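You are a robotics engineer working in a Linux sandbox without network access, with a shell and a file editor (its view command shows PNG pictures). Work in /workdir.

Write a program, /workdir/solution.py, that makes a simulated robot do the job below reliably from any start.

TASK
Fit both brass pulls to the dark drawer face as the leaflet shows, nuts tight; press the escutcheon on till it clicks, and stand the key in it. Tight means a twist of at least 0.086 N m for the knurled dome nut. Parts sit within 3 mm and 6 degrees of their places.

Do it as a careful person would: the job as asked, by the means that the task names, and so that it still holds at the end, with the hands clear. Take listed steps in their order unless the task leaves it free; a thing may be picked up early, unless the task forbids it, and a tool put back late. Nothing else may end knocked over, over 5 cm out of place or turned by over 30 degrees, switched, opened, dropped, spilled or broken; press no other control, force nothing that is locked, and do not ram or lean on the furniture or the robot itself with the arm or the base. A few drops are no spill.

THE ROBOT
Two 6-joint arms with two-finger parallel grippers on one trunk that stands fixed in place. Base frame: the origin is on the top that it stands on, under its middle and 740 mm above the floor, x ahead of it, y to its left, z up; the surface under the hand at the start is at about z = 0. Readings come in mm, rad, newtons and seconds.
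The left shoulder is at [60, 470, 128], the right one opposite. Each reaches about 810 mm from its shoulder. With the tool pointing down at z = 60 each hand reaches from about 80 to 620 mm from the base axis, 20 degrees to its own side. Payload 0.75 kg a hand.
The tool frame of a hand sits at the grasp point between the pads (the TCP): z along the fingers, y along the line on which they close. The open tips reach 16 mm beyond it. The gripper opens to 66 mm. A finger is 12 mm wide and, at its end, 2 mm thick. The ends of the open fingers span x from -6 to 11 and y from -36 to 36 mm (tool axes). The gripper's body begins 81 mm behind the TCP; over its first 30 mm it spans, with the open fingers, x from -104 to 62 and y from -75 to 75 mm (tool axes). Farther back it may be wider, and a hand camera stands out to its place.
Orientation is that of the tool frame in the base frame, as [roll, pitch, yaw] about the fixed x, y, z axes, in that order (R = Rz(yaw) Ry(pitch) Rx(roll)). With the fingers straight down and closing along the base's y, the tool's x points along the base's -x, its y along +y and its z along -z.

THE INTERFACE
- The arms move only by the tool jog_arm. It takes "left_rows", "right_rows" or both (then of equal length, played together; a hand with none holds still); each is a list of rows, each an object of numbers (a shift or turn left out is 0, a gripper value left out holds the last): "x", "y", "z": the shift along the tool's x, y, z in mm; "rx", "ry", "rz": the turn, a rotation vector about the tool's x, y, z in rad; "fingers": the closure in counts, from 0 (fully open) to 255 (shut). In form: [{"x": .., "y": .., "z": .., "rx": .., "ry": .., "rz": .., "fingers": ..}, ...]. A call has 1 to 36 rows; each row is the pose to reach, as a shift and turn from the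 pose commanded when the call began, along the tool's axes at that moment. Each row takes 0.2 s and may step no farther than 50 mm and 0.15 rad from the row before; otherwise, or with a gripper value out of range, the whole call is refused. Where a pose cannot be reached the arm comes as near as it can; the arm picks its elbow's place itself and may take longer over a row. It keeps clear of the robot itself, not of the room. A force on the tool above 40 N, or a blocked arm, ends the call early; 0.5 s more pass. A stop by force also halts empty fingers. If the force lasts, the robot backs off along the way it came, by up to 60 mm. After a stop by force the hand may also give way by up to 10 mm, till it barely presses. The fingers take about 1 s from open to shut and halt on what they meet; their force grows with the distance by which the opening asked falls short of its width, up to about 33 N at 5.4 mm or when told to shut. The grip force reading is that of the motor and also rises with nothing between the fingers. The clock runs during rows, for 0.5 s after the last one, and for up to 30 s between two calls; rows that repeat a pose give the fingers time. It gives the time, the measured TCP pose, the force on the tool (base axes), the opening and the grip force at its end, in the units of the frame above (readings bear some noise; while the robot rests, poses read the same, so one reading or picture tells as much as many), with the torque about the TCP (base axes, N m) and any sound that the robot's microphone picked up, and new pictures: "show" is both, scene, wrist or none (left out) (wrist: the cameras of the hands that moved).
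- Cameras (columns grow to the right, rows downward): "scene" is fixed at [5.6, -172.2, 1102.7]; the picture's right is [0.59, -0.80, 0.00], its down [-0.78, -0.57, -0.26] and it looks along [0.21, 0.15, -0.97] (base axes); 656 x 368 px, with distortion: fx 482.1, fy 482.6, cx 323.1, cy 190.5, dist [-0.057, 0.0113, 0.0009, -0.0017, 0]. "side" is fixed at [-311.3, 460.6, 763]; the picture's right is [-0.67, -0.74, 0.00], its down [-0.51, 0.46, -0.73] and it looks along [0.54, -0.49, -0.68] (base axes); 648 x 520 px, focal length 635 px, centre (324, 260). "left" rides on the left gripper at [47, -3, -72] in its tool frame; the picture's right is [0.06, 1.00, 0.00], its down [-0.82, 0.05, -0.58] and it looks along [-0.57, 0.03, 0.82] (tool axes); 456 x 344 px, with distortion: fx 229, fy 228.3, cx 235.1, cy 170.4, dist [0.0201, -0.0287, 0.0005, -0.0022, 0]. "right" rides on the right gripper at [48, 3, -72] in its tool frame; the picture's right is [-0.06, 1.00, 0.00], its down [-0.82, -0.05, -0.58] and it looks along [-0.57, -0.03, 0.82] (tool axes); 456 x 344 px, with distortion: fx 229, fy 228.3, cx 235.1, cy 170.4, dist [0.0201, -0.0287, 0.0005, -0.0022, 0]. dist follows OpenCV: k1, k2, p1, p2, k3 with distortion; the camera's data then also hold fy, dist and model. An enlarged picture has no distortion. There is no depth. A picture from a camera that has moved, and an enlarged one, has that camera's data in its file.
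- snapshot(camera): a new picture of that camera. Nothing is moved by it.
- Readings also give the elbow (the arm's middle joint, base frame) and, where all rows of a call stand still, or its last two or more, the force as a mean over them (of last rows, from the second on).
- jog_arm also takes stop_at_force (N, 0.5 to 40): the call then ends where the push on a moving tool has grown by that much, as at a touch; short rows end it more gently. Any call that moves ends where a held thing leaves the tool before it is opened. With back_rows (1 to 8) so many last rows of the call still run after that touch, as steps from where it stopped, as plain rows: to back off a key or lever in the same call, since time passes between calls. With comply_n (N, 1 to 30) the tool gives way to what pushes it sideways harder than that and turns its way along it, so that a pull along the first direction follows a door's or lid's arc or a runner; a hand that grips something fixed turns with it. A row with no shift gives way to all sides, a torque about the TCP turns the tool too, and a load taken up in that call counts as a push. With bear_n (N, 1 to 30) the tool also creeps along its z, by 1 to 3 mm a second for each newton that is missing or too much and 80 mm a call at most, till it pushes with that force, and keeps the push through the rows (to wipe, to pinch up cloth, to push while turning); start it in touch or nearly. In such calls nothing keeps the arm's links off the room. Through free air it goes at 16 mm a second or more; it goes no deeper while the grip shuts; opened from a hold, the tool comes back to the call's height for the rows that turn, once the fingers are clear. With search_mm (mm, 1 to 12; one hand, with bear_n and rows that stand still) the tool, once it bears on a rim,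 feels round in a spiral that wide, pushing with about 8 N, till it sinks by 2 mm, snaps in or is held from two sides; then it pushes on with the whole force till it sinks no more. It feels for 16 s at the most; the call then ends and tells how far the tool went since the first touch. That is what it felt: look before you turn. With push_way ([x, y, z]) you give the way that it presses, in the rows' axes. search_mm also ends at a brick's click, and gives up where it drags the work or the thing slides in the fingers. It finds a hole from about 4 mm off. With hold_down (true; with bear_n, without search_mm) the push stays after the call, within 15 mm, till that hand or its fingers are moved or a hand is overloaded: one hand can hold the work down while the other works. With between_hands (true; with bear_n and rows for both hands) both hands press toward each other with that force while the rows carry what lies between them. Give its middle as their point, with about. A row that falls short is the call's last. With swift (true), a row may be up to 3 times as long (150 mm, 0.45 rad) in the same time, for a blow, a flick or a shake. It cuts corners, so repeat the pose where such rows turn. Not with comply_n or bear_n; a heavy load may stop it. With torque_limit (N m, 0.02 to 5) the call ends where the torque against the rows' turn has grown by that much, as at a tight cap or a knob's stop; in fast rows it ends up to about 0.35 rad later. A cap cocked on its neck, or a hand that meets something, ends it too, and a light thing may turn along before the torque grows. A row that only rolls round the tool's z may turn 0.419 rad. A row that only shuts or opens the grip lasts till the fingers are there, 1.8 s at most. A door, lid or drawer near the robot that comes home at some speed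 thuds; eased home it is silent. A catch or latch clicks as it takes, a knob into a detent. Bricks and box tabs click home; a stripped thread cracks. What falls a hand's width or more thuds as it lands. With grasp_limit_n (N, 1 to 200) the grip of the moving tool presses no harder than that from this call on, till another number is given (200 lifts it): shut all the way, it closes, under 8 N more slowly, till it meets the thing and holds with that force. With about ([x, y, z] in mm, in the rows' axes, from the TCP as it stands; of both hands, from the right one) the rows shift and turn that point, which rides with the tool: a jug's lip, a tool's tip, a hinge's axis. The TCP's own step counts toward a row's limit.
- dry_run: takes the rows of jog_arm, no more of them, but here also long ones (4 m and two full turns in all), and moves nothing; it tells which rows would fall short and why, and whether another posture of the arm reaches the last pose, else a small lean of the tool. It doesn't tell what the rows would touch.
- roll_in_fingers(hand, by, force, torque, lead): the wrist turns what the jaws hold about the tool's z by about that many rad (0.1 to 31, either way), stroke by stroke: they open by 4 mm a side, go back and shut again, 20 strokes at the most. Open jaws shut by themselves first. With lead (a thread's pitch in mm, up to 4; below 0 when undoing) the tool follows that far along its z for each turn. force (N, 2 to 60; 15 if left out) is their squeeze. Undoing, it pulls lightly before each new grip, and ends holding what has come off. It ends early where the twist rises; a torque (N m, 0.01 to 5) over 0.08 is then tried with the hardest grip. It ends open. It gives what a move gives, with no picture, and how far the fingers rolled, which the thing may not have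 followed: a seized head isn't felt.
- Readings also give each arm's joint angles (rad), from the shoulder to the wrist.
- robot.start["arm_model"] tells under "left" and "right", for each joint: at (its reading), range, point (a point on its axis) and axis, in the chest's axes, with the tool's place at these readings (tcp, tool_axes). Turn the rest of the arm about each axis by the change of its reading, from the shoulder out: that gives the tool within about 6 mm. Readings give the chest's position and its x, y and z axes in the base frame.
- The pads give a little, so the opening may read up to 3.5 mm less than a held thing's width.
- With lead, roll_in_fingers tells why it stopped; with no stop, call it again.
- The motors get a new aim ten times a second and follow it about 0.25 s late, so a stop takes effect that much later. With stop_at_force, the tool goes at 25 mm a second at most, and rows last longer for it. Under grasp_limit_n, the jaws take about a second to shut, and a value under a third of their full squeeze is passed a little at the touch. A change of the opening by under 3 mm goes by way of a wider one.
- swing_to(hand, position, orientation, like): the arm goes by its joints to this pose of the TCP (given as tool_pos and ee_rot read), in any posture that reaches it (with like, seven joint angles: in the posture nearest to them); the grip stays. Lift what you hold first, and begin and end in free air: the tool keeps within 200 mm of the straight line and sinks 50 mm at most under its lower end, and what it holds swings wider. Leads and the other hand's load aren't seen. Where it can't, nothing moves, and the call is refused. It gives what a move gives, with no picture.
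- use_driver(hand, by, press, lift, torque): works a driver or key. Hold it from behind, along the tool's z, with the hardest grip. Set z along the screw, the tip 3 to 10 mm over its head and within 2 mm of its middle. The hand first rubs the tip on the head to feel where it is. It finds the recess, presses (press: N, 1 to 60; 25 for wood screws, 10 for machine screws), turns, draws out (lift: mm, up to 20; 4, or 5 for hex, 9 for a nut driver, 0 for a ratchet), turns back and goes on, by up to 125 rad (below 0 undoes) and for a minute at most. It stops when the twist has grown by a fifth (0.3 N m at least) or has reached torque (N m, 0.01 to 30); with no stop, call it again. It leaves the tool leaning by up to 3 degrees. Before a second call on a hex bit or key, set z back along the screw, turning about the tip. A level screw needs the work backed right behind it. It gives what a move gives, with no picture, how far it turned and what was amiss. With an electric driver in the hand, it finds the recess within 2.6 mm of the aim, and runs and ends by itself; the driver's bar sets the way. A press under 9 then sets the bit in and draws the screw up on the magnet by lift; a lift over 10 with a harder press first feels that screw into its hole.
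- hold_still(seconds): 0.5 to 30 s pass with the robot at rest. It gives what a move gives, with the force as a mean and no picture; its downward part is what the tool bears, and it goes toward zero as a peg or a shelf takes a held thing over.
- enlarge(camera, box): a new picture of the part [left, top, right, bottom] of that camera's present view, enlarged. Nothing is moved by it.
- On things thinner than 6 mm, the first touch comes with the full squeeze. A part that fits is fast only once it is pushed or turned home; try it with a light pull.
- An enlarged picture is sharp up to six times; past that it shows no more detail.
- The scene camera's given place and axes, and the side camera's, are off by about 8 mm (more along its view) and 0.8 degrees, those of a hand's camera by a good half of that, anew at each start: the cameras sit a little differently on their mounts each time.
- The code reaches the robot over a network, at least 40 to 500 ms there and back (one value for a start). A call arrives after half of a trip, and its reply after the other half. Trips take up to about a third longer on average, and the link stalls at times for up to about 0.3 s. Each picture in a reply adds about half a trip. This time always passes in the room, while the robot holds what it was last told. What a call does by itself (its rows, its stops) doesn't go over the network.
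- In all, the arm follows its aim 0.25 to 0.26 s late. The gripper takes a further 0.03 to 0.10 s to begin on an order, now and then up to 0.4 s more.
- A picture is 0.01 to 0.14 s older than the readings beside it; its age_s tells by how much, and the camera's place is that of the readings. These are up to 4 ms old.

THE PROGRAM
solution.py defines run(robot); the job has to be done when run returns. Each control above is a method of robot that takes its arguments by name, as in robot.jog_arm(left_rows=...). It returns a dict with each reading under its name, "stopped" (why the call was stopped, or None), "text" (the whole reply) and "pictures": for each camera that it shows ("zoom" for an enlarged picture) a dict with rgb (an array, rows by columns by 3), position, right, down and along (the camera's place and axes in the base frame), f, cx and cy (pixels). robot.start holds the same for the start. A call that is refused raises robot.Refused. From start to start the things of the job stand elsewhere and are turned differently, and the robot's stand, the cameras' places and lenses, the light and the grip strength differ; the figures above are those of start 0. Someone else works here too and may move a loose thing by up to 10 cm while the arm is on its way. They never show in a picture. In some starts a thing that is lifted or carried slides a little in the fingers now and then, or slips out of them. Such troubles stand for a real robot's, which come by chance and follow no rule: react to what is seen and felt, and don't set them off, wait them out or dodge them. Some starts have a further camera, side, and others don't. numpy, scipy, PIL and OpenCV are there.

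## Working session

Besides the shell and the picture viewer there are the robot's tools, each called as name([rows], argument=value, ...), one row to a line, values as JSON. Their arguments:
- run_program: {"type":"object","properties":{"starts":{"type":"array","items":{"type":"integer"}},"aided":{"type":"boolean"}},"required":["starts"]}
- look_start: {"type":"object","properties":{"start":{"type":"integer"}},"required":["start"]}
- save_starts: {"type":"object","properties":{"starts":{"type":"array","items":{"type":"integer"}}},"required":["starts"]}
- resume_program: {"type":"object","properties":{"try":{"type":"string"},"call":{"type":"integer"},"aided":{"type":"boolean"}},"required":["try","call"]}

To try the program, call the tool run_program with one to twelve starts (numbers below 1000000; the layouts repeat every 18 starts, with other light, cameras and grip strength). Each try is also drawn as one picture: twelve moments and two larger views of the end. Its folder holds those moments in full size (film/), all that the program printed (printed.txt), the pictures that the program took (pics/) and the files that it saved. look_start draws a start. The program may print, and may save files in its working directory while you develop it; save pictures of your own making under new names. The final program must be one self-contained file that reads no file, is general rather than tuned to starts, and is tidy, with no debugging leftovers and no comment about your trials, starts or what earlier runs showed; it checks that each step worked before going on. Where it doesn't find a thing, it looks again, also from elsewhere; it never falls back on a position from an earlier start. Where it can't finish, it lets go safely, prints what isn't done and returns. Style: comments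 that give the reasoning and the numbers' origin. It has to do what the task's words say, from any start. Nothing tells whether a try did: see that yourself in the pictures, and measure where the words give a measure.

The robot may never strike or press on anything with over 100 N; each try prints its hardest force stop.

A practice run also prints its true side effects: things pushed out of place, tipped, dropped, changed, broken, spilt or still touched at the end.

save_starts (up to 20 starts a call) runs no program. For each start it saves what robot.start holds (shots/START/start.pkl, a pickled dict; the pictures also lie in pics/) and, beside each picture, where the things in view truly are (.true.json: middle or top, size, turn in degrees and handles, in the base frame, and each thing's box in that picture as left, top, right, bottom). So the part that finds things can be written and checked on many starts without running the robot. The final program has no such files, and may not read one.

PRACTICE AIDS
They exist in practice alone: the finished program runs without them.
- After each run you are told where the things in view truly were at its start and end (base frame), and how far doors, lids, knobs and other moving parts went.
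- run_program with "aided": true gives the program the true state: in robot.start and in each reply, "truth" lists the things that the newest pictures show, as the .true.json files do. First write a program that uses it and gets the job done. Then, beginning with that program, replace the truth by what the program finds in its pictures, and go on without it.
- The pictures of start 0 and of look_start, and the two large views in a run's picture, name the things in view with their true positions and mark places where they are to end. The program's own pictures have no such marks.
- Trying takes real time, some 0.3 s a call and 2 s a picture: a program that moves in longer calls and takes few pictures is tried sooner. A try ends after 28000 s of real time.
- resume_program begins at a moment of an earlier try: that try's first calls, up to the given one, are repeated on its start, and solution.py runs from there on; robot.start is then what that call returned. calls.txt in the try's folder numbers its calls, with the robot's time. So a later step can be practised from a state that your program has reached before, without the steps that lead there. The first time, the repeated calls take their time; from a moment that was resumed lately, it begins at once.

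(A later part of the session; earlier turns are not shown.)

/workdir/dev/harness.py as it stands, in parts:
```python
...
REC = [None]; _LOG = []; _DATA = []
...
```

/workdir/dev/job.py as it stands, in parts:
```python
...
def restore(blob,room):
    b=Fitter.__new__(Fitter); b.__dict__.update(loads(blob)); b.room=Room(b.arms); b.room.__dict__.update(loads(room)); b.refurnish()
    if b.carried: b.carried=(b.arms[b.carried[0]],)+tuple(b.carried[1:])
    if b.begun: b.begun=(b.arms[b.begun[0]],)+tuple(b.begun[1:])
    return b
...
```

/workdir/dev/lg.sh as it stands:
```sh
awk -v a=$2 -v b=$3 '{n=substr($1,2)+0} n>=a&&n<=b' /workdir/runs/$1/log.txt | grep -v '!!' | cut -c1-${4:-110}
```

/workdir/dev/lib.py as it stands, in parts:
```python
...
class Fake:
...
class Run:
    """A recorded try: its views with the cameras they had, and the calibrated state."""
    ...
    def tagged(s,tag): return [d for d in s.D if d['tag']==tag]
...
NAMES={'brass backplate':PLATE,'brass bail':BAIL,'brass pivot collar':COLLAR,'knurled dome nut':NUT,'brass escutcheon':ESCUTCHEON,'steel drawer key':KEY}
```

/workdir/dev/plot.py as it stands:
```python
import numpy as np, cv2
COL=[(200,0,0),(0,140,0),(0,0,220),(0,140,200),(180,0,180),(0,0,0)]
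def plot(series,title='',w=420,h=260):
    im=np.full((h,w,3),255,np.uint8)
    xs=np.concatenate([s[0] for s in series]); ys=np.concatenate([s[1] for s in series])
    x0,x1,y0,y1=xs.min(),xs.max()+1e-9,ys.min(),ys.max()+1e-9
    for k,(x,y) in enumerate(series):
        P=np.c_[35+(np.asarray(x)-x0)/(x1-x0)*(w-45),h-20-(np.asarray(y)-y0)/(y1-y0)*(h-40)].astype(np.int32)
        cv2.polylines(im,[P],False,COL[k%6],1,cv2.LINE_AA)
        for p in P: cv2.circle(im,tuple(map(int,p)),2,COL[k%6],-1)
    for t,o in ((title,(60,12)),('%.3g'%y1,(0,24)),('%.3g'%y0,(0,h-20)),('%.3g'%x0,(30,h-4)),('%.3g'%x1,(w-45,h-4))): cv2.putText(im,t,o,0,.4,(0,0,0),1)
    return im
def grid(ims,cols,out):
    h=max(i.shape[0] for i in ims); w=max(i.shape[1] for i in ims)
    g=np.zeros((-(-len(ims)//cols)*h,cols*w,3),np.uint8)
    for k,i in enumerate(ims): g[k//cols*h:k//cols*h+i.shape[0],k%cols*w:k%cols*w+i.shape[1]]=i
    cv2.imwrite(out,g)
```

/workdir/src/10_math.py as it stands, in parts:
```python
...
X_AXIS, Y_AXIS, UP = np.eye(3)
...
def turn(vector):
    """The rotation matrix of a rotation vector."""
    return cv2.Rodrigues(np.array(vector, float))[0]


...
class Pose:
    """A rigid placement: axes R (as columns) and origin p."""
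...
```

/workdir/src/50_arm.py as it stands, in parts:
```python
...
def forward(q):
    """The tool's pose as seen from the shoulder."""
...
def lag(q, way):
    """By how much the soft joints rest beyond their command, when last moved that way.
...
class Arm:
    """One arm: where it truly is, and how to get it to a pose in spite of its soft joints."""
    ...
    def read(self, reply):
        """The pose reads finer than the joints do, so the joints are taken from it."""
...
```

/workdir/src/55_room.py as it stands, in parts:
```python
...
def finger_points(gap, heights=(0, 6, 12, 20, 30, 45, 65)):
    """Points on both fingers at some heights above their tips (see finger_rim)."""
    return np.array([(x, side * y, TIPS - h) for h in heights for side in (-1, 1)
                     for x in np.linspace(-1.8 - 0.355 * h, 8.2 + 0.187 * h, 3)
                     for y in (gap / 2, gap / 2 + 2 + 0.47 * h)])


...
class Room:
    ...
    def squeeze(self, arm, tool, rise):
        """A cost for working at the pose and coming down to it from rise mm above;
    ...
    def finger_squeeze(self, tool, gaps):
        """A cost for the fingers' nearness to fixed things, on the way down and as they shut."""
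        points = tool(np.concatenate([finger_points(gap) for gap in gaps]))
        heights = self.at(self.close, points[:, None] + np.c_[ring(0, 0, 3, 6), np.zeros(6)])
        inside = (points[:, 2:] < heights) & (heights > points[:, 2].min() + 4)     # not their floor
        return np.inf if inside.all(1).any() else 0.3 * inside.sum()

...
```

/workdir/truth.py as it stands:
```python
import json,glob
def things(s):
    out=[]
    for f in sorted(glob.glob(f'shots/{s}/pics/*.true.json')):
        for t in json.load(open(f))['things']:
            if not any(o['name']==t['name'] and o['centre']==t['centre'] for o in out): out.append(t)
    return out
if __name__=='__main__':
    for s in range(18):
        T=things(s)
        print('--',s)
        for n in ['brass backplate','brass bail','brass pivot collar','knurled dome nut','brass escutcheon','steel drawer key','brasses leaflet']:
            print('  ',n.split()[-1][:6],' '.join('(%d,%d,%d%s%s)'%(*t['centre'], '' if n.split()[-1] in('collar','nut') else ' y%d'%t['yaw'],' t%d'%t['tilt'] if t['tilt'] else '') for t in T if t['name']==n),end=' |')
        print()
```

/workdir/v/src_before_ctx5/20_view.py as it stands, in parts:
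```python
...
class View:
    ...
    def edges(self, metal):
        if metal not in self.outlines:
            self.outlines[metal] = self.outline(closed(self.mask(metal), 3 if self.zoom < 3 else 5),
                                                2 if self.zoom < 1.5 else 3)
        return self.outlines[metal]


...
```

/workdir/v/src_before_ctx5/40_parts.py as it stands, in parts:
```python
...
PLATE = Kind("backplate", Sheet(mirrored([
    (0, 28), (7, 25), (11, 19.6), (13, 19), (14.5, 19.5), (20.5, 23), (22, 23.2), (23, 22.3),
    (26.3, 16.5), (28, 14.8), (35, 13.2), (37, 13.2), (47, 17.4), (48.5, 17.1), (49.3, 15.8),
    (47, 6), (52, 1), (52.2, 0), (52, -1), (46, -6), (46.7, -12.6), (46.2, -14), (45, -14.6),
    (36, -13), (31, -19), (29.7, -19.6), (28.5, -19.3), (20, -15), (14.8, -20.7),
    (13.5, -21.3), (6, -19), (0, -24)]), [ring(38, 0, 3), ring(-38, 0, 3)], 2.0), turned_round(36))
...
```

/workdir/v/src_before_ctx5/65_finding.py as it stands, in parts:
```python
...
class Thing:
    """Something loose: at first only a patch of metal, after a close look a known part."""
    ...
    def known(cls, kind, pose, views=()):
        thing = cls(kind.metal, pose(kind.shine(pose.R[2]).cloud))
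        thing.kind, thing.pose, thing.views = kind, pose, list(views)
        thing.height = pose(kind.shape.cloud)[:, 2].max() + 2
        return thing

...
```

View /workdir/runs/021_start0/film.png

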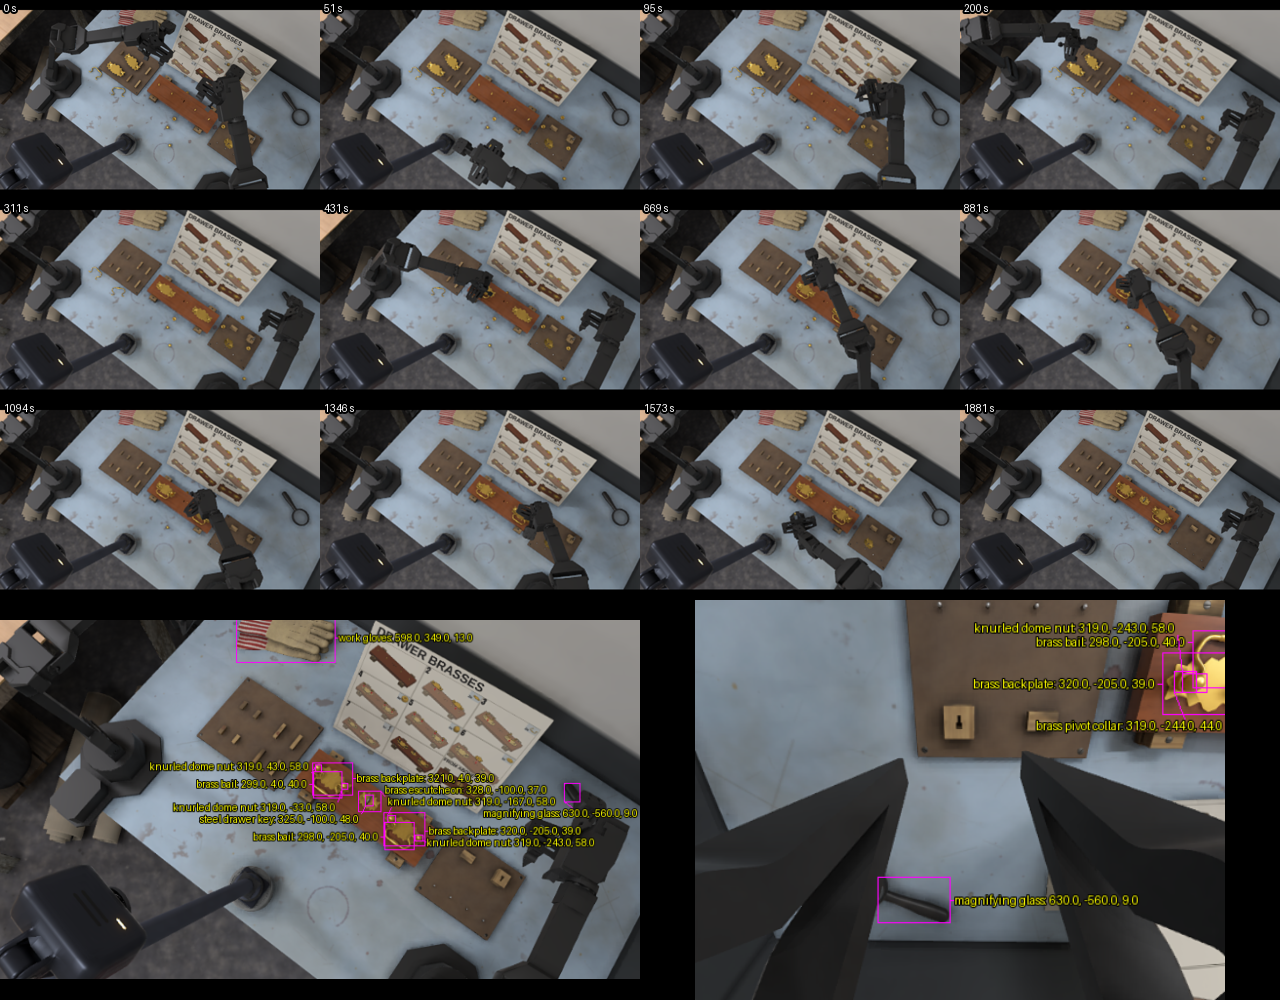

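```bash
cd /workdir; ls runs/021_start0; grep -n -E "TROUBLE|DONE|tightens|PICK|PUT" runs/021_start0/log.txt | cut -c1-110 | cut -d: -f2-; bash dev/lg.sh 021_start5 60 110
```

```text
calls.txt
data.pkl
film
film.png
log.txt
pics
printed.txt
rec.pkl
solution.py
[114 197]  PICK backplate left [262.2 274.6  19.1] y-90 t1 tool t1 q5 0.8
[139 232] DONE backplate t=232
[144 238]  PICK backplate left [343.1 233.4  19.4] y-106 t2 tool t2 q5 1.1
[153 256]  PUT backplate left [160.5  -0.5   4.6] y-86 t0 tool t-0
[159 268]  PICK backplate right [159.9   0.1   0. ] y-86 t0 tool t-0 q5 -0.3
[183 306] DONE backplate t=306
[183 306]  PICK bail left [173.  353.4   2. ] y79 t4 tool t10 q5 -0.5
[191 323] TROUBLE the fingers land on something beside the bail
[200 336]  PICK bail left [172.2 354.9   2.7] y79 t3 tool t26 q5 -0.3
[211 356] TROUBLE the fingers shut to 0.1 mm, which is not a bail
[220 366]  PICK bail left [160.2 359.8   2.8] y67 t3 tool t25 q5 -0.1
[231 386] TROUBLE the fingers shut to 0.0 mm, which is not a bail
[240 398]  PICK bail left [166.9 316.9   2.6] y134 t3 tool t3 q5 -0.1
[267 442] DONE bail t=442
[272 450]  PICK bail left [165.9 184.3   2.6] y119 t3 tool t3 q5 -0.1
[280 465]  PUT bail left [174.4 -35.2   4.8] y-152 t0 tool t-0
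[286 477]  PICK bail right [174.3 -34.3   4. ] y-152 t0 tool t-0 q5 0.9
[307 518] DONE bail t=518
[317 535]  PICK collar right [ 330.  -466.8    8.4] y0 t0 tool t-0 q5 2.6
[347 590] DONE collar t=590
[353 596]  PICK collar right [ 441.2 -369.3   -0.5] y0 t0 tool t-0 q5 2.9
[377 642] DONE collar t=642
[383 648]  PICK collar right [ 345.  -316.8    9.2] y0 t0 tool t-0 q5 -1.1
[405 686] DONE collar t=686
[416 702]  PICK collar right [ 237.4 -109.4   -0.9] y-0 t1 tool t-0 q5 1.1
[424 723]  PUT collar right [201.4  -1.7  -0.1] y-154 t1 tool t-0
[431 739]  PICK collar left [202.  -2.   0.] y-154 t0 tool t-0 q5 -0.2
[454 781] DONE collar t=781
[454 781]  PICK nut right [ 206.1 -526.    -1. ] y0 t0 tool t29 q5 0.0
[467 808]  PUT nut right [208.3 -35.7  -0.9] y-85 t1 tool t29
[480 839]  PICK nut right [207.9 -36.9  -1.2] y0 t0 tool t-0 q5 0.2
[554 1001]   tightens True
[557 1005] DONE nut t=1005
[557 1005]  PICK nut right [ 124.6 -166.2   -0.7] y0 t0 tool t-0 q5 -0.2
[648 1189]   tightens True
[651 1193] DONE nut t=1193
[657 1201]  PICK nut right [ 186.4 -107.2   -1. ] y0 t0 tool t-0 q5 -0.3
[734 1370]   tightens True
[737 1374] DONE nut t=1374
[743 1381]  PICK nut right [383.7 -83.4   0. ] y0 t0 tool t-0 q5 -2.3
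[770 1430] TROUBLE the right arm does not come to rest where it should
[789 1456] TROUBLE the nut is not on its seat
[840 1532]  PICK nut right [282.7  67.8  42.5] y21 t89 tool t26 q5 -1.1
[852 1565]  PUT nut right [203.  -20.    2.3] y141 t23 tool t40
[865 1594]  PICK nut left [198.6 -23.   -1.1] y-0 t0 tool t-0 q5 -0.3
[951 1778]   tightens True
[954 1782] DONE nut t=1782
[960 1793]  PICK escutcheon right [ 295.4 -381.7    9.4] y-112 t1 tool t1 q5 -0.8
[989 1837] DONE escutcheon t=1837
[989 1837]  PICK key right [ 371.4 -453.3   10.3] y-90 t1 tool t1 q5 -1.5
[1012 1876] DONE key t=1876
[104 178]  sighted right [ 322. -348.   55.] 22 -> (array([ 323., -348.,   55.]), 25)
[107 180]  identify ['key'] [ 323. -348.   55.] -> 0.87 key [ 322.2 -348.2   11.2] y91 t2
[107 180] stock b221,-247/21 b321,376/105 b355,-182/15 b153,-192/15 b206,-470/19 b149,177/69 b197,-15/15 b322,
[107 180] face [269.4   6.5  36. ] y-89 t0 cpu 45
[107 180] CHECK backplate
[110 188]  sighted left [321. 377.  10.] 106 -> (array([321., 376.,  10.]), 106)
```

```bash
cd /workdir && bash dev/lg.sh 021_start0 183 250; echo; bash dev/lg.sh 021_start0 743 790; bash dev/lg.sh 021_start5 110 118
```

```text
[183 306] DONE backplate t=306
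[183 306] CHECK bail
[183 306]  PICK bail left [173.  353.4   2. ] y79 t4 tool t10 q5 -0.5
[187 316]    fit pick bail [173.2 353.6   1.9] y79 t4 0.96
[188 319]    settle in 0 [ 5.1 -4.3 11.9]
[189 320]    sink 3.4 [ 4.  -3.4  6.7] [0 1 1]
[190 321]    sink 3.4 [ 4.  -3.3  4.2] [-2  3 12]
[191 323]    sink 3.4 [ 5.3 -3.8  3.8] [-3  4 17]
[191 323]    lower left 3.8
[191 323] TROUBLE the fingers land on something beside the bail
[191 323] CHECK free_hands
[194 326] CHECK bail
[197 333]  sighted left [186. 351.   4.] 72 -> (array([185., 353.,  10.]), 70)
[200 336]  identify ['bac', 'bai', 'esc'] [185. 353.  10.] -> 0.98 bail [172.2 354.9   2.7] y79 t3
[200 336]  PICK bail left [172.2 354.9   2.7] y79 t3 tool t26 q5 -0.3
[203 344]    fit pick bail [172.5 354.9   2.5] y79 t3 0.94
[205 348]    settle in 1 [ 6.5 -5.1 13.5]
[206 349]    sink 3.3 [ 5.6 -4.3  8.3] [-3  1  0]
[207 351]    sink 3.3 [ 4.8 -3.7  3.6] [-2  2  3]
[208 352]    sink 3.3 [ 5.5 -4.2  3. ] [ 0  2 14]
[208 352]    lower left 3.0
[209 354]    shut 0.1
[211 356] TROUBLE the fingers shut to 0.1 mm, which is not a bail
[211 356] CHECK free_hands
[214 359] CHECK bail
[217 363]  sighted left [185. 352.   4.] 72 -> (array([172., 354.,  10.]), 70)
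[220 366]  identify ['bac', 'bai', 'esc'] [172. 354.  10.] -> 0.98 bail [160.2 359.8   2.8] y67 t3
[220 366]  PICK bail left [160.2 359.8   2.8] y67 t3 tool t25 q5 -0.1
[223 375]    fit pick bail [160.6 359.7   2.4] y68 t3 0.94
[224 377]    settle in 0 [ 7.8 -4.1 12.9]
[225 379]    sink 3.0 [ 7.2 -3.9  8.8] [-1  1  2]
[226 380]    sink 3.0 [ 6.5 -3.4  4.7] [-2  2  2]
[227 381]    sink 3.0 [ 7.1 -4.   2.7] [ 0  2 10]
[228 383]    sink 3.0 [ 7.5 -4.2  2.3] [ 0  2 15]
[228 383]    lower left 2.3
[229 384]    shut 0.0
[231 386] TROUBLE the fingers shut to 0.0 mm, which is not a bail
[231 386] CHECK free_hands
[234 390] CHECK bail
[237 395]  sighted left [173. 355.   4.] 72 -> (array([177., 330.,  10.]), 70)
[240 398]  identify ['bac', 'bai', 'esc'] [177. 330.  10.] -> 0.96 bail [166.9 316.9   2.6] y134 t3
[240 398]  PICK bail left [166.9 316.9   2.6] y134 t3 tool t3 q5 -0.1
[243 404]    fit pick bail [166.9 317.    2.9] y134 t3 0.98
[244 406]    settle in 0 [ 6.3 -6.  12.7]
[245 408]    sink 3.0 [ 5.4 -5.2  9. ] [-1  2  2]
[246 409]    sink 3.0 [ 4.7 -4.5  5.3] [0 0 2]
[247 411]    sink 3.0 [ 3.8 -4.5  1.4] [1 1 2]
[248 412]    sink 2.9 [ 3.7 -4.4 -0.9] [-3  5 16]
[248 412]    lower left -0.9
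[249 413]    shut 6.7
[250 415]   held [  9.  -38.   11.7] y0 t179 gap 6.7 33.4
[250 415] CHECK mount
[250 415]  MOUNT bail left [322.3   7.5  40. ]

[743 1381]  identify ['col', 'nut'] [384. -84.  10.] -> 0.86 nut [383.7 -83.4   0. ] y0 t0
[743 1381]  PICK nut right [383.7 -83.4   0. ] y0 t0 tool t-0 q5 -2.3
[746 1391]    fit pick nut [383.3 -83.4   0.1] y0 t0 0.81
[748 1396]    settle in 1 [ 3.  2. 15.]
[749 1398]    sink 16.5 [ 3.8 -2.1  0.4] [-4 -6  2]
[749 1398]    lower left 0.4
[750 1399]    shut 12.6
[751 1401]   held [-3.8  0.  17.1] y-1 t179 gap 12.6 32.9
[751 1401] CHECK mount
[751 1401]  MOUNT nut right [321.9  45.5  50.5]
[753 1405]    fit in_hand nut [282.   46.2  86.2] y38 t0 0.81
[753 1405]   in hand moved [-1.2 -0.1 -0.2] [-0.1  0.1 -0. ] gap 12.6
[770 1430] TROUBLE the right arm does not come to rest where it should
[770 1430] CHECK free_hands
[775 1436] CHECK nut
[782 1446]    settle in 4 [ 0.7  2.2 15.6]
[783 1448]    sink 15.6 [-0.2 -0.1 -3.4] [4 7 1]
[783 1448]    lower left -3.4
[784 1450]    sink -3.0 [-0.3 -0.1  2.4] [ 8 16 -1]
[785 1451]    roll -0.00 q5 -2.70 T 0.00 [325.6  48.4  56.8] gap 24.5 
[786 1452]    settle in 1 [0.6 0.1 0.3]
[787 1453]    shut 4.2
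[789 1456] TROUBLE the nut is not on its seat
[789 1456] CHECK free_hands
[110 188]  sighted left [321. 377.  10.] 106 -> (array([321., 376.,  10.]), 106)
[113 190]  identify ['bac', 'bai'] [321. 376.  10.] -> 0.83 backplate [322.9 376.8  16.3] y-83 t19
[113 190] TROUBLE there is no way to take the backplate
[113 190] CHECK free_hands
[115 196] CHECK backplate
[117 197]  sighted left [323. 377.  17.] 104 -> (array([325., 378.,  10.]), 108)
```

```bash
cd /workdir && bash dev/lg.sh 021_start0 486 557 90
```

```text
[486 855]    shut 13.3
[487 856]   held [-0.   0.  17.1] y-120 t180 gap 13.3 33.3
[487 856] CHECK mount
[487 856]  MOUNT nut right [322.8 -30.5  50.5]
[489 864]    fit in_hand nut [282.5 -30.5  84.3] y154 t0 0.92
[489 864]   in hand moved [-0.9 -0.1  0.3] [0.  0.1 0. ] gap 13.3
[491 867]    settle in 1 [0.4 0.3 4.5]
[492 869]    sink 11.5 [ 0.6  0.3 -3.3] [-4 -6  4]
[493 872]    roll 5.40 q5 2.69 T 0.10 [322.7 -29.2  54.3] gap 12.7 
[494 874]    sink -6.0 [-0.3  0.4 -4.2] [  4   6 -10]
[497 878]    sink -3.0 [321.9 -29.6  56.9] [ 0 -1 -4]
[498 881]    roll -5.39 q5 -2.70 T -0.12 [323.4 -27.4  60.2] gap 24.7 
[499 883]    settle in 1 [ 0.7 -0.5 -0.9]
[500 884]    shut 12.6
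[501 889]    roll 5.40 q5 2.70 T 0.10 [322.8 -30.6  51.9] gap 12.6 
[504 893]    sink -3.0 [0.2 1.  3.2] [ 1  3 -2]
[505 896]    roll -5.40 q5 -2.70 T -0.07 [323.2 -29.6  57.8] gap 24.6 
[507 899]    settle in 2 [-0.3  0.5  1.6]
[508 900]    shut 12.9
[509 907]    roll 5.40 q5 2.69 T 0.09 [322.6 -30.3  54.8] gap 12.8 
[512 911]    sink -3.0 [0.3 1.2 7. ] [ 5  7 -1]
[513 914]    roll -5.39 q5 -2.69 T -0.13 [323.7 -29.6  61.4] gap 24.8 
[514 916]    settle in 1 [ 0.7 -0.4 -0.2]
[515 917]    shut 13.1
[516 923]    roll 5.40 q5 2.70 T 0.07 [322.8 -30.4  52.5] gap 12.6 
[519 927]    sink -3.0 [0.9 2.7 2.7] [ 2  3 -3]
[520 930]    roll -5.40 q5 -2.70 T -0.09 [323.8 -28.1  58. ] gap 24.6 
[522 933]    settle in 2 [ 0.1  0.3 -0.2]
[523 934]    shut 13.1
[524 941]    roll 5.40 q5 2.70 T 0.07 [322.5 -31.4  52.7] gap 12.8 
[527 945]    sink -3.0 [ 0.1 -0.9 -0.2] [ 0  0 -4]
[528 948]    roll -5.40 q5 -2.70 T -0.04 [323.5 -29.5  57.2] gap 24.9 
[530 951]    settle in 2 [ 0.2 -1.1 -0.9]
[531 952]    shut 13.0
[532 958]    roll 5.40 q5 2.69 T 0.13 [322.6 -30.4  51.9] gap 12.6 
[535 961]    sink -3.0 [-1.3 -0.2 -0.6] [ 1  0 -4]
[536 965]    roll -5.39 q5 -2.70 T -0.07 [321.7 -29.3  56.6] gap 24.6 
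[538 968]    settle in 2 [0.8 1.  1.5]
[539 969]    shut 12.7
[540 977]    roll 5.40 q5 2.57 T -0.16 [322.6 -29.3  54.5] gap 12.8 stopped in row 19 (rig
[543 980]    sink -3.0 [ 1.5  3.9 17.1] [ 0  1 -3]
[544 984]    roll -5.25 q5 -2.70 T -0.10 [324.7 -24.8  72.5] gap 24.8 
[550 992]    settle in 6 [0.3 1.1 1.4]
[551 994]    shut 13.3
[552 998]    roll 0.60 q5 -2.11 T 0.09 [328.2 -30.6  53.2] gap 11.9 
[553 1000]    roll 0.60 q5 -2.03 T -0.19 [328.4 -31.   53.2] gap 11.8 stopped in row 3 (ri
[554 1001]    roll 0.20 q5 -1.85 T 0.10 [329.  -32.5  53.1] gap 10.6 
[554 1001]   tightens True
[557 1005] DONE nut t=1005
[557 1005] CHECK nut
[557 1005]  PICK nut right [ 124.6 -166.2   -0.7] y0 t0 tool t-0 q5 -0.2
```

```bash
cd /workdir && cat dev/u1.py; python dev/u1.py 021_start0 243 249;  python dev/u1.py 021_start0 753 762; grep '!!' runs/021_start0/log.txt | cut -c1-250 | head -30
```

```text
import sys; sys.path.insert(0,'dev')
from lib import *
r=Run(sys.argv[1]); A,B=int(sys.argv[2]),int(sys.argv[3])

for d in r.tagged('follow'):
    if A<=d['n']<=B:
        a=r.arms[d['arm']=='right']
        print(d['n'],len(d['path']),'goal',np.round(d['path'][-1],3).tolist(),'aim-goal',np.round((d['aim']-d['path'][-1])*1000).astype(int),'q-goal',np.round((d['q']-d['path'][-1])*1000).astype(int),a.tool_at(d['q'])((0,0,16)).round(1),np.round(d['F']).astype(int))
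        rep=r.R[d['n']][2]
        t=[l for l in rep['text'].splitlines() if not l.startswith(('left_','right_','time','chest','left joints','right joints'))]
        if rep.get('stopped'): print('     STOP')
244 7 goal [-0.836, -0.313, 2.626, 0.119, 0.764, -0.073] aim-goal [ 3  0  4  2 -6 -6] q-goal [ 3  7  0 -2 -3  7] [202.8 335.1  14.2] [ 0 -1  3]
245 2 goal [-0.832, -0.291, 2.625, 0.117, 0.761, -0.066] aim-goal [-1  0 -6  0 -2  0] q-goal [-1  3  0  1 -5 -2] [201.9 336.   10.5] [-1  2  2]
246 2 goal [-0.833, -0.272, 2.626, 0.118, 0.756, -0.068] aim-goal [-1  0 -6  0 -2  0] q-goal [ 1  5 -1  0 -5  0] [201.2 336.6   6.8] [0 0 2]
247 2 goal [-0.832, -0.252, 2.625, 0.117, 0.751, -0.069] aim-goal [-1  0 -6  0 -2  0] q-goal [ -4   4   1   2 -10  -7] [200.3 336.7   2.8] [1 1 2]
248 1 goal [-0.836, -0.233, 2.626, 0.119, 0.741, -0.075] aim-goal [-1  0 -6  0 -2  0] q-goal [-1 -3  0  1 -6 -4] [200.2 336.7   0.5] [-3  5 16]
754 6 goal [1.114, 0.959, 0.506, -0.037, 1.656, -2.708] aim-goal [ 0  2  7  0 -6  4] q-goal [  0  39 -60  -7  35   3] [328.1  49.8  63.3] [2 3 1]
755 1 goal [1.117, 0.97, 0.506, -0.044, 1.656, -2.704] aim-goal [  3 -31   7   0  -6   4] q-goal [ -2  23 -44  -4  28   0] [328.1  48.5  61.9] [-2 -3 -4]
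756 1 goal [1.118, 0.97, 0.506, -0.048, 1.656, -2.704] aim-goal [  4 -35  11   0 -10   4] q-goal [  0  24 -51  -7  29   1] [328.2  49.7  63.2] [ 5  9 -1]
757 1 goal [1.114, 0.97, 0.506, -0.037, 1.656, -2.703] aim-goal [ -2 -39  13   6 -14   4] q-goal [  2   9 -33  -2  10   2] [327.1  52.   66.7] [ 8 17  1]
758 1 goal [1.115, 0.977, 0.492, -0.039, 1.666, -2.702] aim-goal [ -3 -43  13   1  -6   4] q-goal [  1   3 -23  -7  13  -1] [327.6  49.4  67.1] [ 5 12 -1]
759 1 goal [1.117, 0.97, 0.506, -0.046, 1.656, -2.703] aim-goal [  4 -44  13   1 -17   4] q-goal [ -1   3 -31  -3  12  -1] [328.3  51.   69.4] [ 2  2 -2]
760 1 goal [1.119, 0.979, 0.489, -0.049, 1.668, -2.703] aim-goal [ 4  2 13  1 -6  4] q-goal [ -1  28 -37  -3  26  -1] [327.   47.5  56.8] [ -7 -15  -1]
761 1 goal [1.12, 0.97, 0.506, -0.052, 1.656, -2.704] aim-goal [  5 -45  13   1 -17   4] q-goal [ 3 -6 -7 -5 -4  6] [326.6  51.5  67.8] [ 3  7 -1]
762 1 goal [1.122, 0.967, 0.511, -0.057, 1.652, -2.698] aim-goal [-3 -2 13  1 -6  4] q-goal [  1  10 -12  -8   7  -2] [327.   48.5  59.9] [ 0 -1  2]
[540 977]    !! ["right joints allow a turn about the tool's z of: [0.349, -5.585]", 'stopped in row 19 (right hand): the torque grew by the amount asked; the commanded pose is now the measured one']
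[553 1000]    !! ["right joints allow a turn about the tool's z of: [5.061, -0.873]", 'stopped in row 3 (right hand): the torque grew by the amount asked; the commanded pose is now the measured one']
[637 1173]    !! ["right joints allow a turn about the tool's z of: [5.585, -0.349]", 'stopped in row 3 (right hand): the torque grew by the amount asked; the commanded pose is now the measured one']
[647 1187]    !! ["right joints allow a turn about the tool's z of: [5.585, -0.524]", 'stopped in row 5 (right hand): the torque grew by the amount asked; the commanded pose is now the measured one']
[724 1354]    !! ["right joints allow a turn about the tool's z of: [0.349, -5.585]", 'stopped in row 19 (right hand): the torque grew by the amount asked; the commanded pose is now the measured one']
[733 1368]    !! ["right joints allow a turn about the tool's z of: [5.585, -0.349]", 'stopped in row 4 (right hand): the torque grew by the amount asked; the commanded pose is now the measured one']
[937 1756]    !! ["left joints allow a turn about the tool's z of: [2.618, -3.316]", 'stopped in row 12 (left hand): the torque grew by the amount asked; the commanded pose is now the measured one']
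[950 1777]    !! ["left joints allow a turn about the tool's z of: [5.411, -0.524]", 'stopped in row 8 (left hand): the torque grew by the amount asked; the commanded pose is now the measured one']
[982 1829]    !! ["right joints allow a turn about the tool's z of: [3.665, -2.269]", 'heard: snap']
```

```bash
cd /workdir && cat > dev/u5.py <<'EOF'
import sys; sys.path.insert(0,'dev')
from lib import *
r=Run(sys.argv[1]); A,B=int(sys.argv[2]),int(sys.argv[3]); h=sys.argv[4]; a=r.arms[h=='right']
fo={d['n']:d for d in r.tagged('follow')}
for n in range(A,B+1):
    name,kw,rep=r.R[n]
    if h+'_tool_pos' not in rep: print(n,name); continue
    rows=kw.get(h+'_rows',[{}]); l=rows[-1]
    print(n,name[:3],len(rows),[round(l.get(k,0),1) for k in 'xyz'],[round(l.get(k,0)*1000) for k in('rx','ry','rz')],l.get('fingers',''),'->',rep[h+'_tool_pos'],np.round(np.delete(rep[h+'_joint angles'],2),3).tolist(),np.round(rep[h+'_contact_force']).astype(int),'STOP' if rep.get('stopped') else '')
EOF
python dev/u5.py 021_start0 538 558 right;  python dev/u5.py 021_start0 636 642 right; python - <<'EOF'
import sys; sys.path.insert(0,'/workdir/dev')
from lib import *
r=Run('021_start0'); print(r.R[540][2]['text'])
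EOF
```

```text
538 jog 4 [-2.4, -1.1, -3.3] [2, 4, -3]  -> [320.7, -29.7, 69.5] [1.044, 0.609, 1.199, -0.019, 1.335, -2.7] [2 2 1] 
539 jog 2 [0.0, 0.0, 0.0] [0, 0, 0] 255 -> [321.0, -29.9, 69.4] [1.044, 0.611, 1.199, -0.021, 1.335, -2.7] [1 1 1] 
540 jog 19 [0, 0, 0] [0, 0, 5398]  -> [319.7, -29.5, 69.0] [1.047, 0.607, 1.204, -0.023, 1.33, 2.567] [2 3 2] STOP
541 jog 1 [2.9, 2.4, -13.4] [-17, 26, 1]  -> [319.7, -29.5, 69.0] [1.047, 0.607, 1.204, -0.021, 1.33, 2.56] [ 1  5 -8] 
542 jog 2 [0.0, 0.0, 0.0] [0, 0, 0] 161 -> [319.8, -28.8, 72.4] [1.045, 0.6, 1.204, -0.019, 1.33, 2.559] [ 1  2 -3] 
543 jog 4 [1.3, 0.9, -12.5] [-12, 22, -9]  -> [321.1, -27.2, 85.1] [1.045, 0.579, 1.199, -0.021, 1.33, 2.552] [ 0  1 -3] 
544 jog 15 [0, 0, 0] [0, 0, -5253]  -> [321.5, -25.6, 87.0] [1.045, 0.578, 1.196, -0.017, 1.326, -2.704] [ 4  7 -1] 
545 jog 4 [-6.4, 1.4, 21.8] [-37, -35, -24]  -> [320.9, -30.1, 79.6] [1.047, 0.581, 1.216, -0.033, 1.321, -2.714] [0 1 3] 
546 jog 4 [1.9, -1.9, -1.0] [10, 8, -7]  -> [320.3, -29.5, 76.8] [1.049, 0.586, 1.215, -0.033, 1.319, -2.721] [-2 -6  1] 
547 jog 4 [1.3, 2.2, 1.6] [-1, -3, 23]  -> [320.6, -29.5, 74.4] [1.049, 0.592, 1.215, -0.033, 1.319, -2.714] [-3 -7  0] 
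548 jog 4 [-2.5, 1.3, 4.7] [-6, -10, -18]  -> [321.2, -29.3, 72.1] [1.049, 0.593, 1.216, -0.037, 1.312, -2.717] [-2 -2  2] 
549 jog 4 [-1.6, -2.5, 1.7] [-2, 1, -10]  -> [320.4, -28.9, 72.0] [1.051, 0.595, 1.218, -0.033, 1.312, -2.726] [1 0 2] 
550 jog 4 [0.1, 2.5, 1.9] [0, -5, 30]  -> [319.9, -29.6, 69.5] [1.051, 0.599, 1.218, -0.033, 1.312, -2.71] [0 1 2] 
551 jog 2 [0.0, 0.0, 0.0] [0, 0, 0] 255 -> [320.6, -30.2, 68.1] [1.049, 0.599, 1.223, -0.035, 1.307, -2.707] [3 4 6] 
552 jog 13 [0, 0, 0] [0, 0, 600]  -> [324.9, -30.8, 67.9] [1.045, 0.604, 1.216, -0.045, 1.309, -2.108] [-2 -5  0] 
553 jog 13 [0, 0, 0] [0, 0, 600]  -> [325.1, -31.2, 67.9] [1.044, 0.604, 1.216, -0.045, 1.309, -2.028] [0 2 1] STOP
554 jog 5 [0, 0, 0] [0, 0, 200]  -> [325.7, -32.7, 67.8] [1.042, 0.602, 1.216, -0.047, 1.314, -1.848] [1 1 0] 
555 jog 1 [2.0, -1.7, -8.5] [16, 8, -12]  -> [325.7, -32.7, 67.8] [1.042, 0.602, 1.216, -0.047, 1.314, -1.848] [ 1  1 -4] 
556 jog 2 [0.0, 0.0, 0.0] [0, 0, 0] 161 -> [326.2, -32.1, 68.3] [1.042, 0.602, 1.216, -0.047, 1.309, -1.85] [ 1  2 -2] 
557 jog 5 [0.5, 1.7, -17.0] [-23, -5, -2]  -> [327.6, -30.3, 98.8] [1.042, 0.581, 1.148, -0.047, 1.391, -1.862] [-1 -2  2] 
558 jog 2 [0.0, 0.0, 0.0] [0, 0, 0] 130 -> [327.8, -29.3, 98.5] [1.042, 0.581, 1.15, -0.047, 1.386, -1.862] [2 3 3] 
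636 jog 2 [0.0, 0.0, 0.0] [0, 0, 0] 255 -> [321.1, -164.8, 68.6] [0.88, 0.257, 1.782, -0.038, 1.105, -2.717] [2 3 0] 
637 jog 20 [0, 0, 0] [0, 0, 5417]  -> [321.4, -164.9, 68.6] [0.88, 0.255, 1.782, -0.04, 1.103, -2.55] [ 0  0 -1] STOP
638 jog 1 [0.7, -2.0, -2.2] [4, 7, 2]  -> [321.4, -164.9, 68.6] [0.88, 0.255, 1.782, -0.04, 1.103, -2.553] [-2 -2  1] 
639 jog 2 [0.0, 0.0, 0.0] [0, 0, 0] 161 -> [321.4, -164.9, 68.7] [0.88, 0.255, 1.782, -0.04, 1.103, -2.553] [-1 -2  0] 
640 jog 4 [1.1, -0.4, -8.6] [12, 18, -3]  -> [321.8, -165.0, 73.0] [0.88, 0.246, 1.78, -0.042, 1.105, -2.553] [ 2  2 -3] 
641 jog 2 [0, 0, 0] [0, 0, -147]  -> [321.8, -164.5, 74.0] [0.88, 0.243, 1.78, -0.042, 1.105, -2.702] [ 2  2 -2] 
642 jog 4 [-7.3, -0.0, 16.1] [-19, -41, -10]  -> [319.5, -164.1, 68.4] [0.887, 0.257, 1.782, -0.04, 1.107, -2.707] [ 0 -1  2] 
time_s: 976.7
left_tool_pos: [356.2, 443.0, 241.2]
left_ee_rot: [3.093, -0.183, 3.054]
left_contact_force: [-0.8, 0.0, 0.2]
left_torque: [0.01, -0.03, 0.02]
left_finger_gap: 27.7
left_gripper_force: 0.0
left_joint angles: [0.119, -0.084, 0.0, 1.637, -0.044, 1.773, 0.021]
left_elbow: [94.1, 465.9, 431.4]
right_tool_pos: [319.7, -29.5, 69.0]
right_ee_rot: [3.124, 0.012, 1.625]
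right_contact_force: [1.5, 3.0, 1.5]
right_torque: [-0.08, 0.04, -0.16]
right_finger_gap: 12.8
right_gripper_force: 32.6
right_joint angles: [1.047, 0.607, 0.0, 1.204, -0.023, 1.33, 2.567]
right_elbow: [169.5, -279.3, 340.6]
right joints allow a turn about the tool's z of: [0.349, -5.585]
chest position: [-0.0, -0.1, 127.9]
chest axes: [[1.0, 0.0, 0.0], [0.0, 1.0, 0.0], [0.0, 0.0, 1.0]]
stopped in row 19 (right hand): the torque grew by the amount asked; the commanded pose is now the measured one
```

```bash
cd /workdir && cat > dev/u6.py <<'EOF'
import sys; sys.path.insert(0,'dev')
from lib import *
r=Run(sys.argv[1]); h=sys.argv[2]; S=[[] for _ in range(5)]
for d in r.tagged('follow'):
    if d['arm']==h and d['kw']['rest']>=2 and np.abs(d['F']).max()<9:
        P=np.r_[[d['q0']],d['path']]; way=np.sign(P[-1]-P[-2])*(np.abs(P[-1]-P[-2])>0.0004)
        res=(d['q']-d['aim']-lag(d['q'],way))*1000
        for j in range(5): S[j].append((d['n'],res[j]))
ev=[(n,'S') for n,(nm,kw,rep) in enumerate(r.R) if rep.get('stopped') and h+'_rows' in kw]+[(n,'A') for n,(nm,kw,rep) in enumerate(r.R) if nm=='swing_to' and kw['hand']==h]
ev.sort(); print(ev); edges=[0]+[n for n,_ in ev]+[9999]
for a,b in zip(edges,edges[1:]):
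    for a2,b2 in ([(a,b)] if b-a<40 else [(a,a+12),(a+12,(a+min(b,1100))//2),((a+min(b,1100))//2,b)]):
        v=np.array([[x for n,x in S[j] if a2<n<b2] for j in range(5)])
        if v.size: print(a2,b2,v.shape[1],np.median(v,1).round())
EOF
python dev/u6.py 021_start0 right; python dev/u6.py 021_start0 left
```

```text
[(3, 'A'), (194, 'A'), (214, 'A'), (234, 'A'), (540, 'S'), (553, 'S'), (637, 'S'), (647, 'S'), (724, 'S'), (733, 'S'), (775, 'A'), (792, 'A'), (1014, 'A')]
15 98 14 [-2. -1. -2. -1.  1.]
98 194 12 [ 0. -2. -2. -0.  0.]
246 387 45 [ 0. -1. -1. -0.  1.]
387 540 51 [ 0. -0. -1. -0.  1.]
540 553 7 [ -1. -17.  -3.   1.   1.]
553 565 6 [ -3. -18.  -2.  -8.  -3.]
565 595 16 [ -3. -16.  -8.   2.   1.]
595 637 15 [ -3. -16.  -7.   4.   2.]
637 647 5 [ -2. -14.  -7.  -0.   2.]
647 659 3 [  2.  -9. -11.  -4.   2.]
659 685 12 [ -3. -11.  -9.   2.   0.]
685 724 16 [ -2. -11.  -9.   2.  -1.]
724 733 4 [ -1. -11.  -8.   0.  -0.]
733 745 2 [  1. -13.  -8.  -3.   2.]
745 754 3 [ -0. -11. -10.  -5.   5.]
754 775 10 [  0.   4. -31.  -6.  15.]
775 792 5 [ -0.   9. -21.  -1.  10.]
804 903 17 [-0.  0. -3.  1.  2.]
903 1014 30 [-0.  4. -6. -1.  2.]
[(1, 'A'), (193, 'A'), (213, 'A'), (233, 'A'), (773, 'A'), (790, 'A'), (937, 'S'), (950, 'S'), (1013, 'A')]
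1 13 2 [-2.  3. -5.  2.  2.]
13 97 6 [-1. -0. -3.  0.  1.]
97 193 30 [-0.  5. -2.  1. -2.]
193 213 8 [-0.  5. -2.  1. -5.]
213 233 7 [ 0.  3. -1. -0. -5.]
233 245 4 [ 3.  4.  2.  0. -4.]
245 503 26 [ 1.  4. -5.  1. -0.]
790 802 2 [-1.  5. -3. -1. -3.]
802 863 5 [-1.  1. -1.  0. -1.]
863 937 27 [ 1.  3. -2. -0. -1.]
937 950 8 [  1. -15. -11.  -0.  -6.]
950 962 1 [ -1. -20.  -3.   3.  -3.]
```

```bash
cd /workdir && cat > dev/u7.py <<'EOF'
import sys; sys.path.insert(0,'dev')
from lib import *
r=Run(sys.argv[1]); h=sys.argv[2]; a=r.arms[h=='right']; off=np.zeros(6)
fo=[d for d in r.tagged('follow') if d['arm']==h]
for n,(nm,kw,rep) in enumerate(r.R):
    if nm=='swing_to' and kw['hand']==h: off=off*0
    if rep.get('stopped') and h+'_rows' in kw:
        d=[d for d in fo if d['n']<n][-1]; a.read(rep); off=off+d['aim']-a.q
        print(n,'H1',(off*1000).round()[:5],'H2',(-lag(a.q,0)*1000).round()[:5])
EOF
python dev/u7.py 021_start0 right; python dev/u7.py 021_start0 left
cat > dev/u8.py <<'EOF'
# wrist residuals against gravity levers
import sys; sys.path.insert(0,'dev')
from lib import *
rows=[]
for name in ['021_start0','019_start1','019_start2','019_start8','019_start10','017_start4']:
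    r=Run(name); stops={h:[n for n,(nm,kw,rep) in enumerate(r.R) if rep.get('stopped') and h+'_rows' in kw]+[1e9] for h in('left','right')}
    for d in r.tagged('follow'):
        if d['kw']['rest']>=2 and np.abs(d['F']).max()<9 and d['n']<stops[d['arm']][0]:
            P=np.r_[[d['q0']],d['path']]; way=np.sign(P[-1]-P[-2])*(np.abs(P[-1]-P[-2])>0.0004); q=d['q']
            T=forward(q); fore=turn(UP*q[0])@turn(Y_AXIS*(q[1]+q[2])); a3=fore[:,2]; a4=fore@turn(UP*q[3])[:,1]
            lev=lambda ax:[np.dot(ax,np.cross(T.R[:,k],-UP)) for k in(0,1,2)]
            rows.append((d['q']-d['aim'],way,lev(a3),lev(a4),len(d['path']),d['q0']-d['aim']))
for j,k in((3,2),(4,3)):
    for sel,f in(('moving',lambda x:x[1][j]!=0),('still',lambda x:x[1][j]==0)):
        R=[x for x in rows if f(x)]; A=np.array([[1,x[1][j],*x[k]] for x in R]); y=np.array([x[0][j] for x in R])*1000
        c=np.linalg.lstsq(A,y,rcond=None)[0]; print(j,sel,len(R),c.round(1),'rms %.1f -> %.1f'%(y.std(),(y-A@c).std()))
EOF
python dev/u8.py
```

```text
540 H1 [ -3. -19.  -5.   2.   9.] H2 [ -0. -21. -11.  -0.  -0.]
553 H1 [  4. -17.   0.  11.  15.] H2 [ -0. -21. -11.  -0.  -0.]
637 H1 [ 13. -23.  -3.   7.  19.] H2 [ -0. -16. -10.  -0.  -0.]
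647 H1 [ 14. -36.   1.   7.  22.] H2 [ -0. -16. -10.  -0.  -0.]
724 H1 [ 18. -35.   4.   8.  29.] H2 [ -0. -13.  -9.  -0.  -0.]
733 H1 [ 16. -39.   2.  12.  32.] H2 [ -0. -13.  -9.  -0.  -0.]
937 H1 [-10. -12. -16.  -6. -36.] H2 [ -0. -21. -11.  -0.  -0.]
950 H1 [ -7.  -1. -11.  -2. -32.] H2 [ -0. -21. -11.  -0.  -0.]
3 moving 209 [ 0.1 -1.4 -0.5 -0.1 10.7] rms 3.2 -> 2.2
3 still 650 [-0.  -0.   0.1  0.   2.9] rms 1.7 -> 1.7
4 moving 494 [-0.  -1.4 -0.5 -0.3  5.6] rms 5.0 -> 4.6
4 still 365 [-0.9 -0.  -0.1 -0.9 -1.7] rms 3.9 -> 3.9
```

```bash
cd /workdir && cat > dev/t30.py <<'EOF'
from lib import *
from truth import things
import json
for s in range(18):
    T=things(s); L=[t for t in T if 'leaflet' in t['name']]; K=[t for t in T if 'key' in t['name']][0]; k=np.array(K['centre'])
    far=[(t['name'].split()[-1][:3],round(min(np.hypot(t['centre'][0]-60,abs(t['centre'][1])-470),999))) for t in T if t['name'] in NAMES]
    print(s,'face',k[0]-48,k[1]+356,'key',k[:2],'far',[f for f in far if f[1]>520],'near',[f for f in far if f[1]<200])
EOF
python dev/t30.py; cat > dev/t31.py <<'EOF'
from lib import *
exec(open('/workdir/dev/harness.py').read().split('_follow = Arm.follow')[0]); exec(open('/workdir/dev/job.py').read().split('RESUME=None')[0])
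def restored(name,n):
    r=Run(name); REC[0]=Fake(r.start); c=[d for d in r.tagged('check') if d['n']==n][-1]; return r,restore(c['blob'],r.tagged('room')[-1]['blob'])
if __name__=='__main__':
    r,b=restored('021_start5',107); d=[d for d in r.tagged('fit') if d['n']==113][-1]; th=Thing.known(PLATE,Pose(d['R'],d['p']))
    for g in (square_grips,tipped_grips):
        for c,tool in g(PLATE,th.pose)[:12]:
            print(g.__name__,round(c,1),'t%.0f'%(180-tool.tilt*57.3),b.room.finger_squeeze(tool,(64,36)),b.room.squeeze(b.arms[0],tool,20),tool(finger_points(64,[0]))[[0,-1],2].round(1),tool(finger_points(36,[0]))[[0,-1],2].round(1))
EOF
python dev/t31.py
```

```text
0 face 315.0 -100.0 key [ 363. -456.] far [] near [('bai', 180), ('nut', 148)]
1 face 315.0 100.0 key [ 363. -256.] far [] near [('col', 195)]
2 face 265.0 50.0 key [ 313. -306.] far [] near [('bac', 181), ('col', 177)]
3 face 315.0 0.0 key [ 363. -356.] far [('nut', 545)] near [('col', 163), ('col', 169)]
4 face 315.0 0.0 key [ 363. -356.] far [] near [('bai', 178), ('col', 174)]
5 face 265.0 0.0 key [ 313. -356.] far [] near [('bac', 190), ('col', 135)]
6 face 315.0 50.0 key [ 363. -306.] far [] near []
7 face 315.0 -100.0 key [ 363. -456.] far [] near [('nut', 142)]
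8 face 315.0 0.0 key [ 363. -356.] far [] near [('col', 144), ('nut', 177)]
9 face 265.0 50.0 key [ 313. -306.] far [('nut', 540)] near [('bac', 166), ('bai', 183), ('col', 199), ('col', 184)]
10 face 315.0 0.0 key [ 363. -356.] far [('nut', 543)] near [('nut', 189)]
11 face 315.0 50.0 key [ 363. -306.] far [('nut', 580)] near [('nut', 130)]
12 face 315.0 100.0 key [ 363. -256.] far [('nut', 536), ('nut', 563)] near [('col', 157)]
13 face 315.0 0.0 key [ 363. -356.] far [('col', 584), ('col', 551)] near [('bai', 160), ('nut', 142)]
14 face 315.0 0.0 key [ 363. -356.] far [('col', 558), ('col', 523)] near [('bai', 172), ('col', 191)]
15 face 315.0 50.0 key [ 363. -306.] far [] near []
16 face 265.0 100.0 key [ 313. -256.] far [('nut', 552)] near [('bac', 163), ('bai', 178)]
17 face 265.0 -50.0 key [ 313. -406.] far [] near [('nut', 188)]
square_grips 0 t19 inf 0.1229424153001352 [24.2  2.7] [19.6  7.3]
square_grips 0 t19 inf 0.18979171440494613 [ 3.3 24.8] [ 7.9 20.2]
tipped_grips 1.4 t31 inf 0.168431068195331 [25.  -0.6] [20.4  4. ]
tipped_grips 0.8 t23 inf 0.1471991148657512 [24.7  0.8] [20.1  5.4]
tipped_grips 0.0 t19 inf 0.1229424153001352 [24.2  2.7] [19.6  7.3]
tipped_grips 0.8 t24 inf 3.1037153381944105 [22.3  3.1] [17.7  7.7]
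tipped_grips 1.5 t35 inf inf [20.5  3.5] [15.9  8.1]
tipped_grips 1.4 t33 inf 0.220682763546187 [ 4.1 21.5] [ 8.7 16.9]
tipped_grips 0.8 t24 inf 0.20923506998989475 [ 3.7 22.9] [ 8.3 18.3]
tipped_grips 0.0 t19 inf 0.18979171440494613 [ 3.3 24.8] [ 7.9 20.2]
tipped_grips 0.8 t23 inf 0.16531860225016223 [ 1.5 25.4] [ 6.1 20.7]
tipped_grips 1.5 t33 inf 0.1384705966706943 [-0.3 25.8] [ 4.3 21.2]
tipped_grips 2.0 t31 inf 0.17300032071500057 [25.3 -0.3] [20.7  4.3]
tipped_grips 1.4 t23 inf 0.15228208642132854 [25.   1.1] [20.4  5.7]
```

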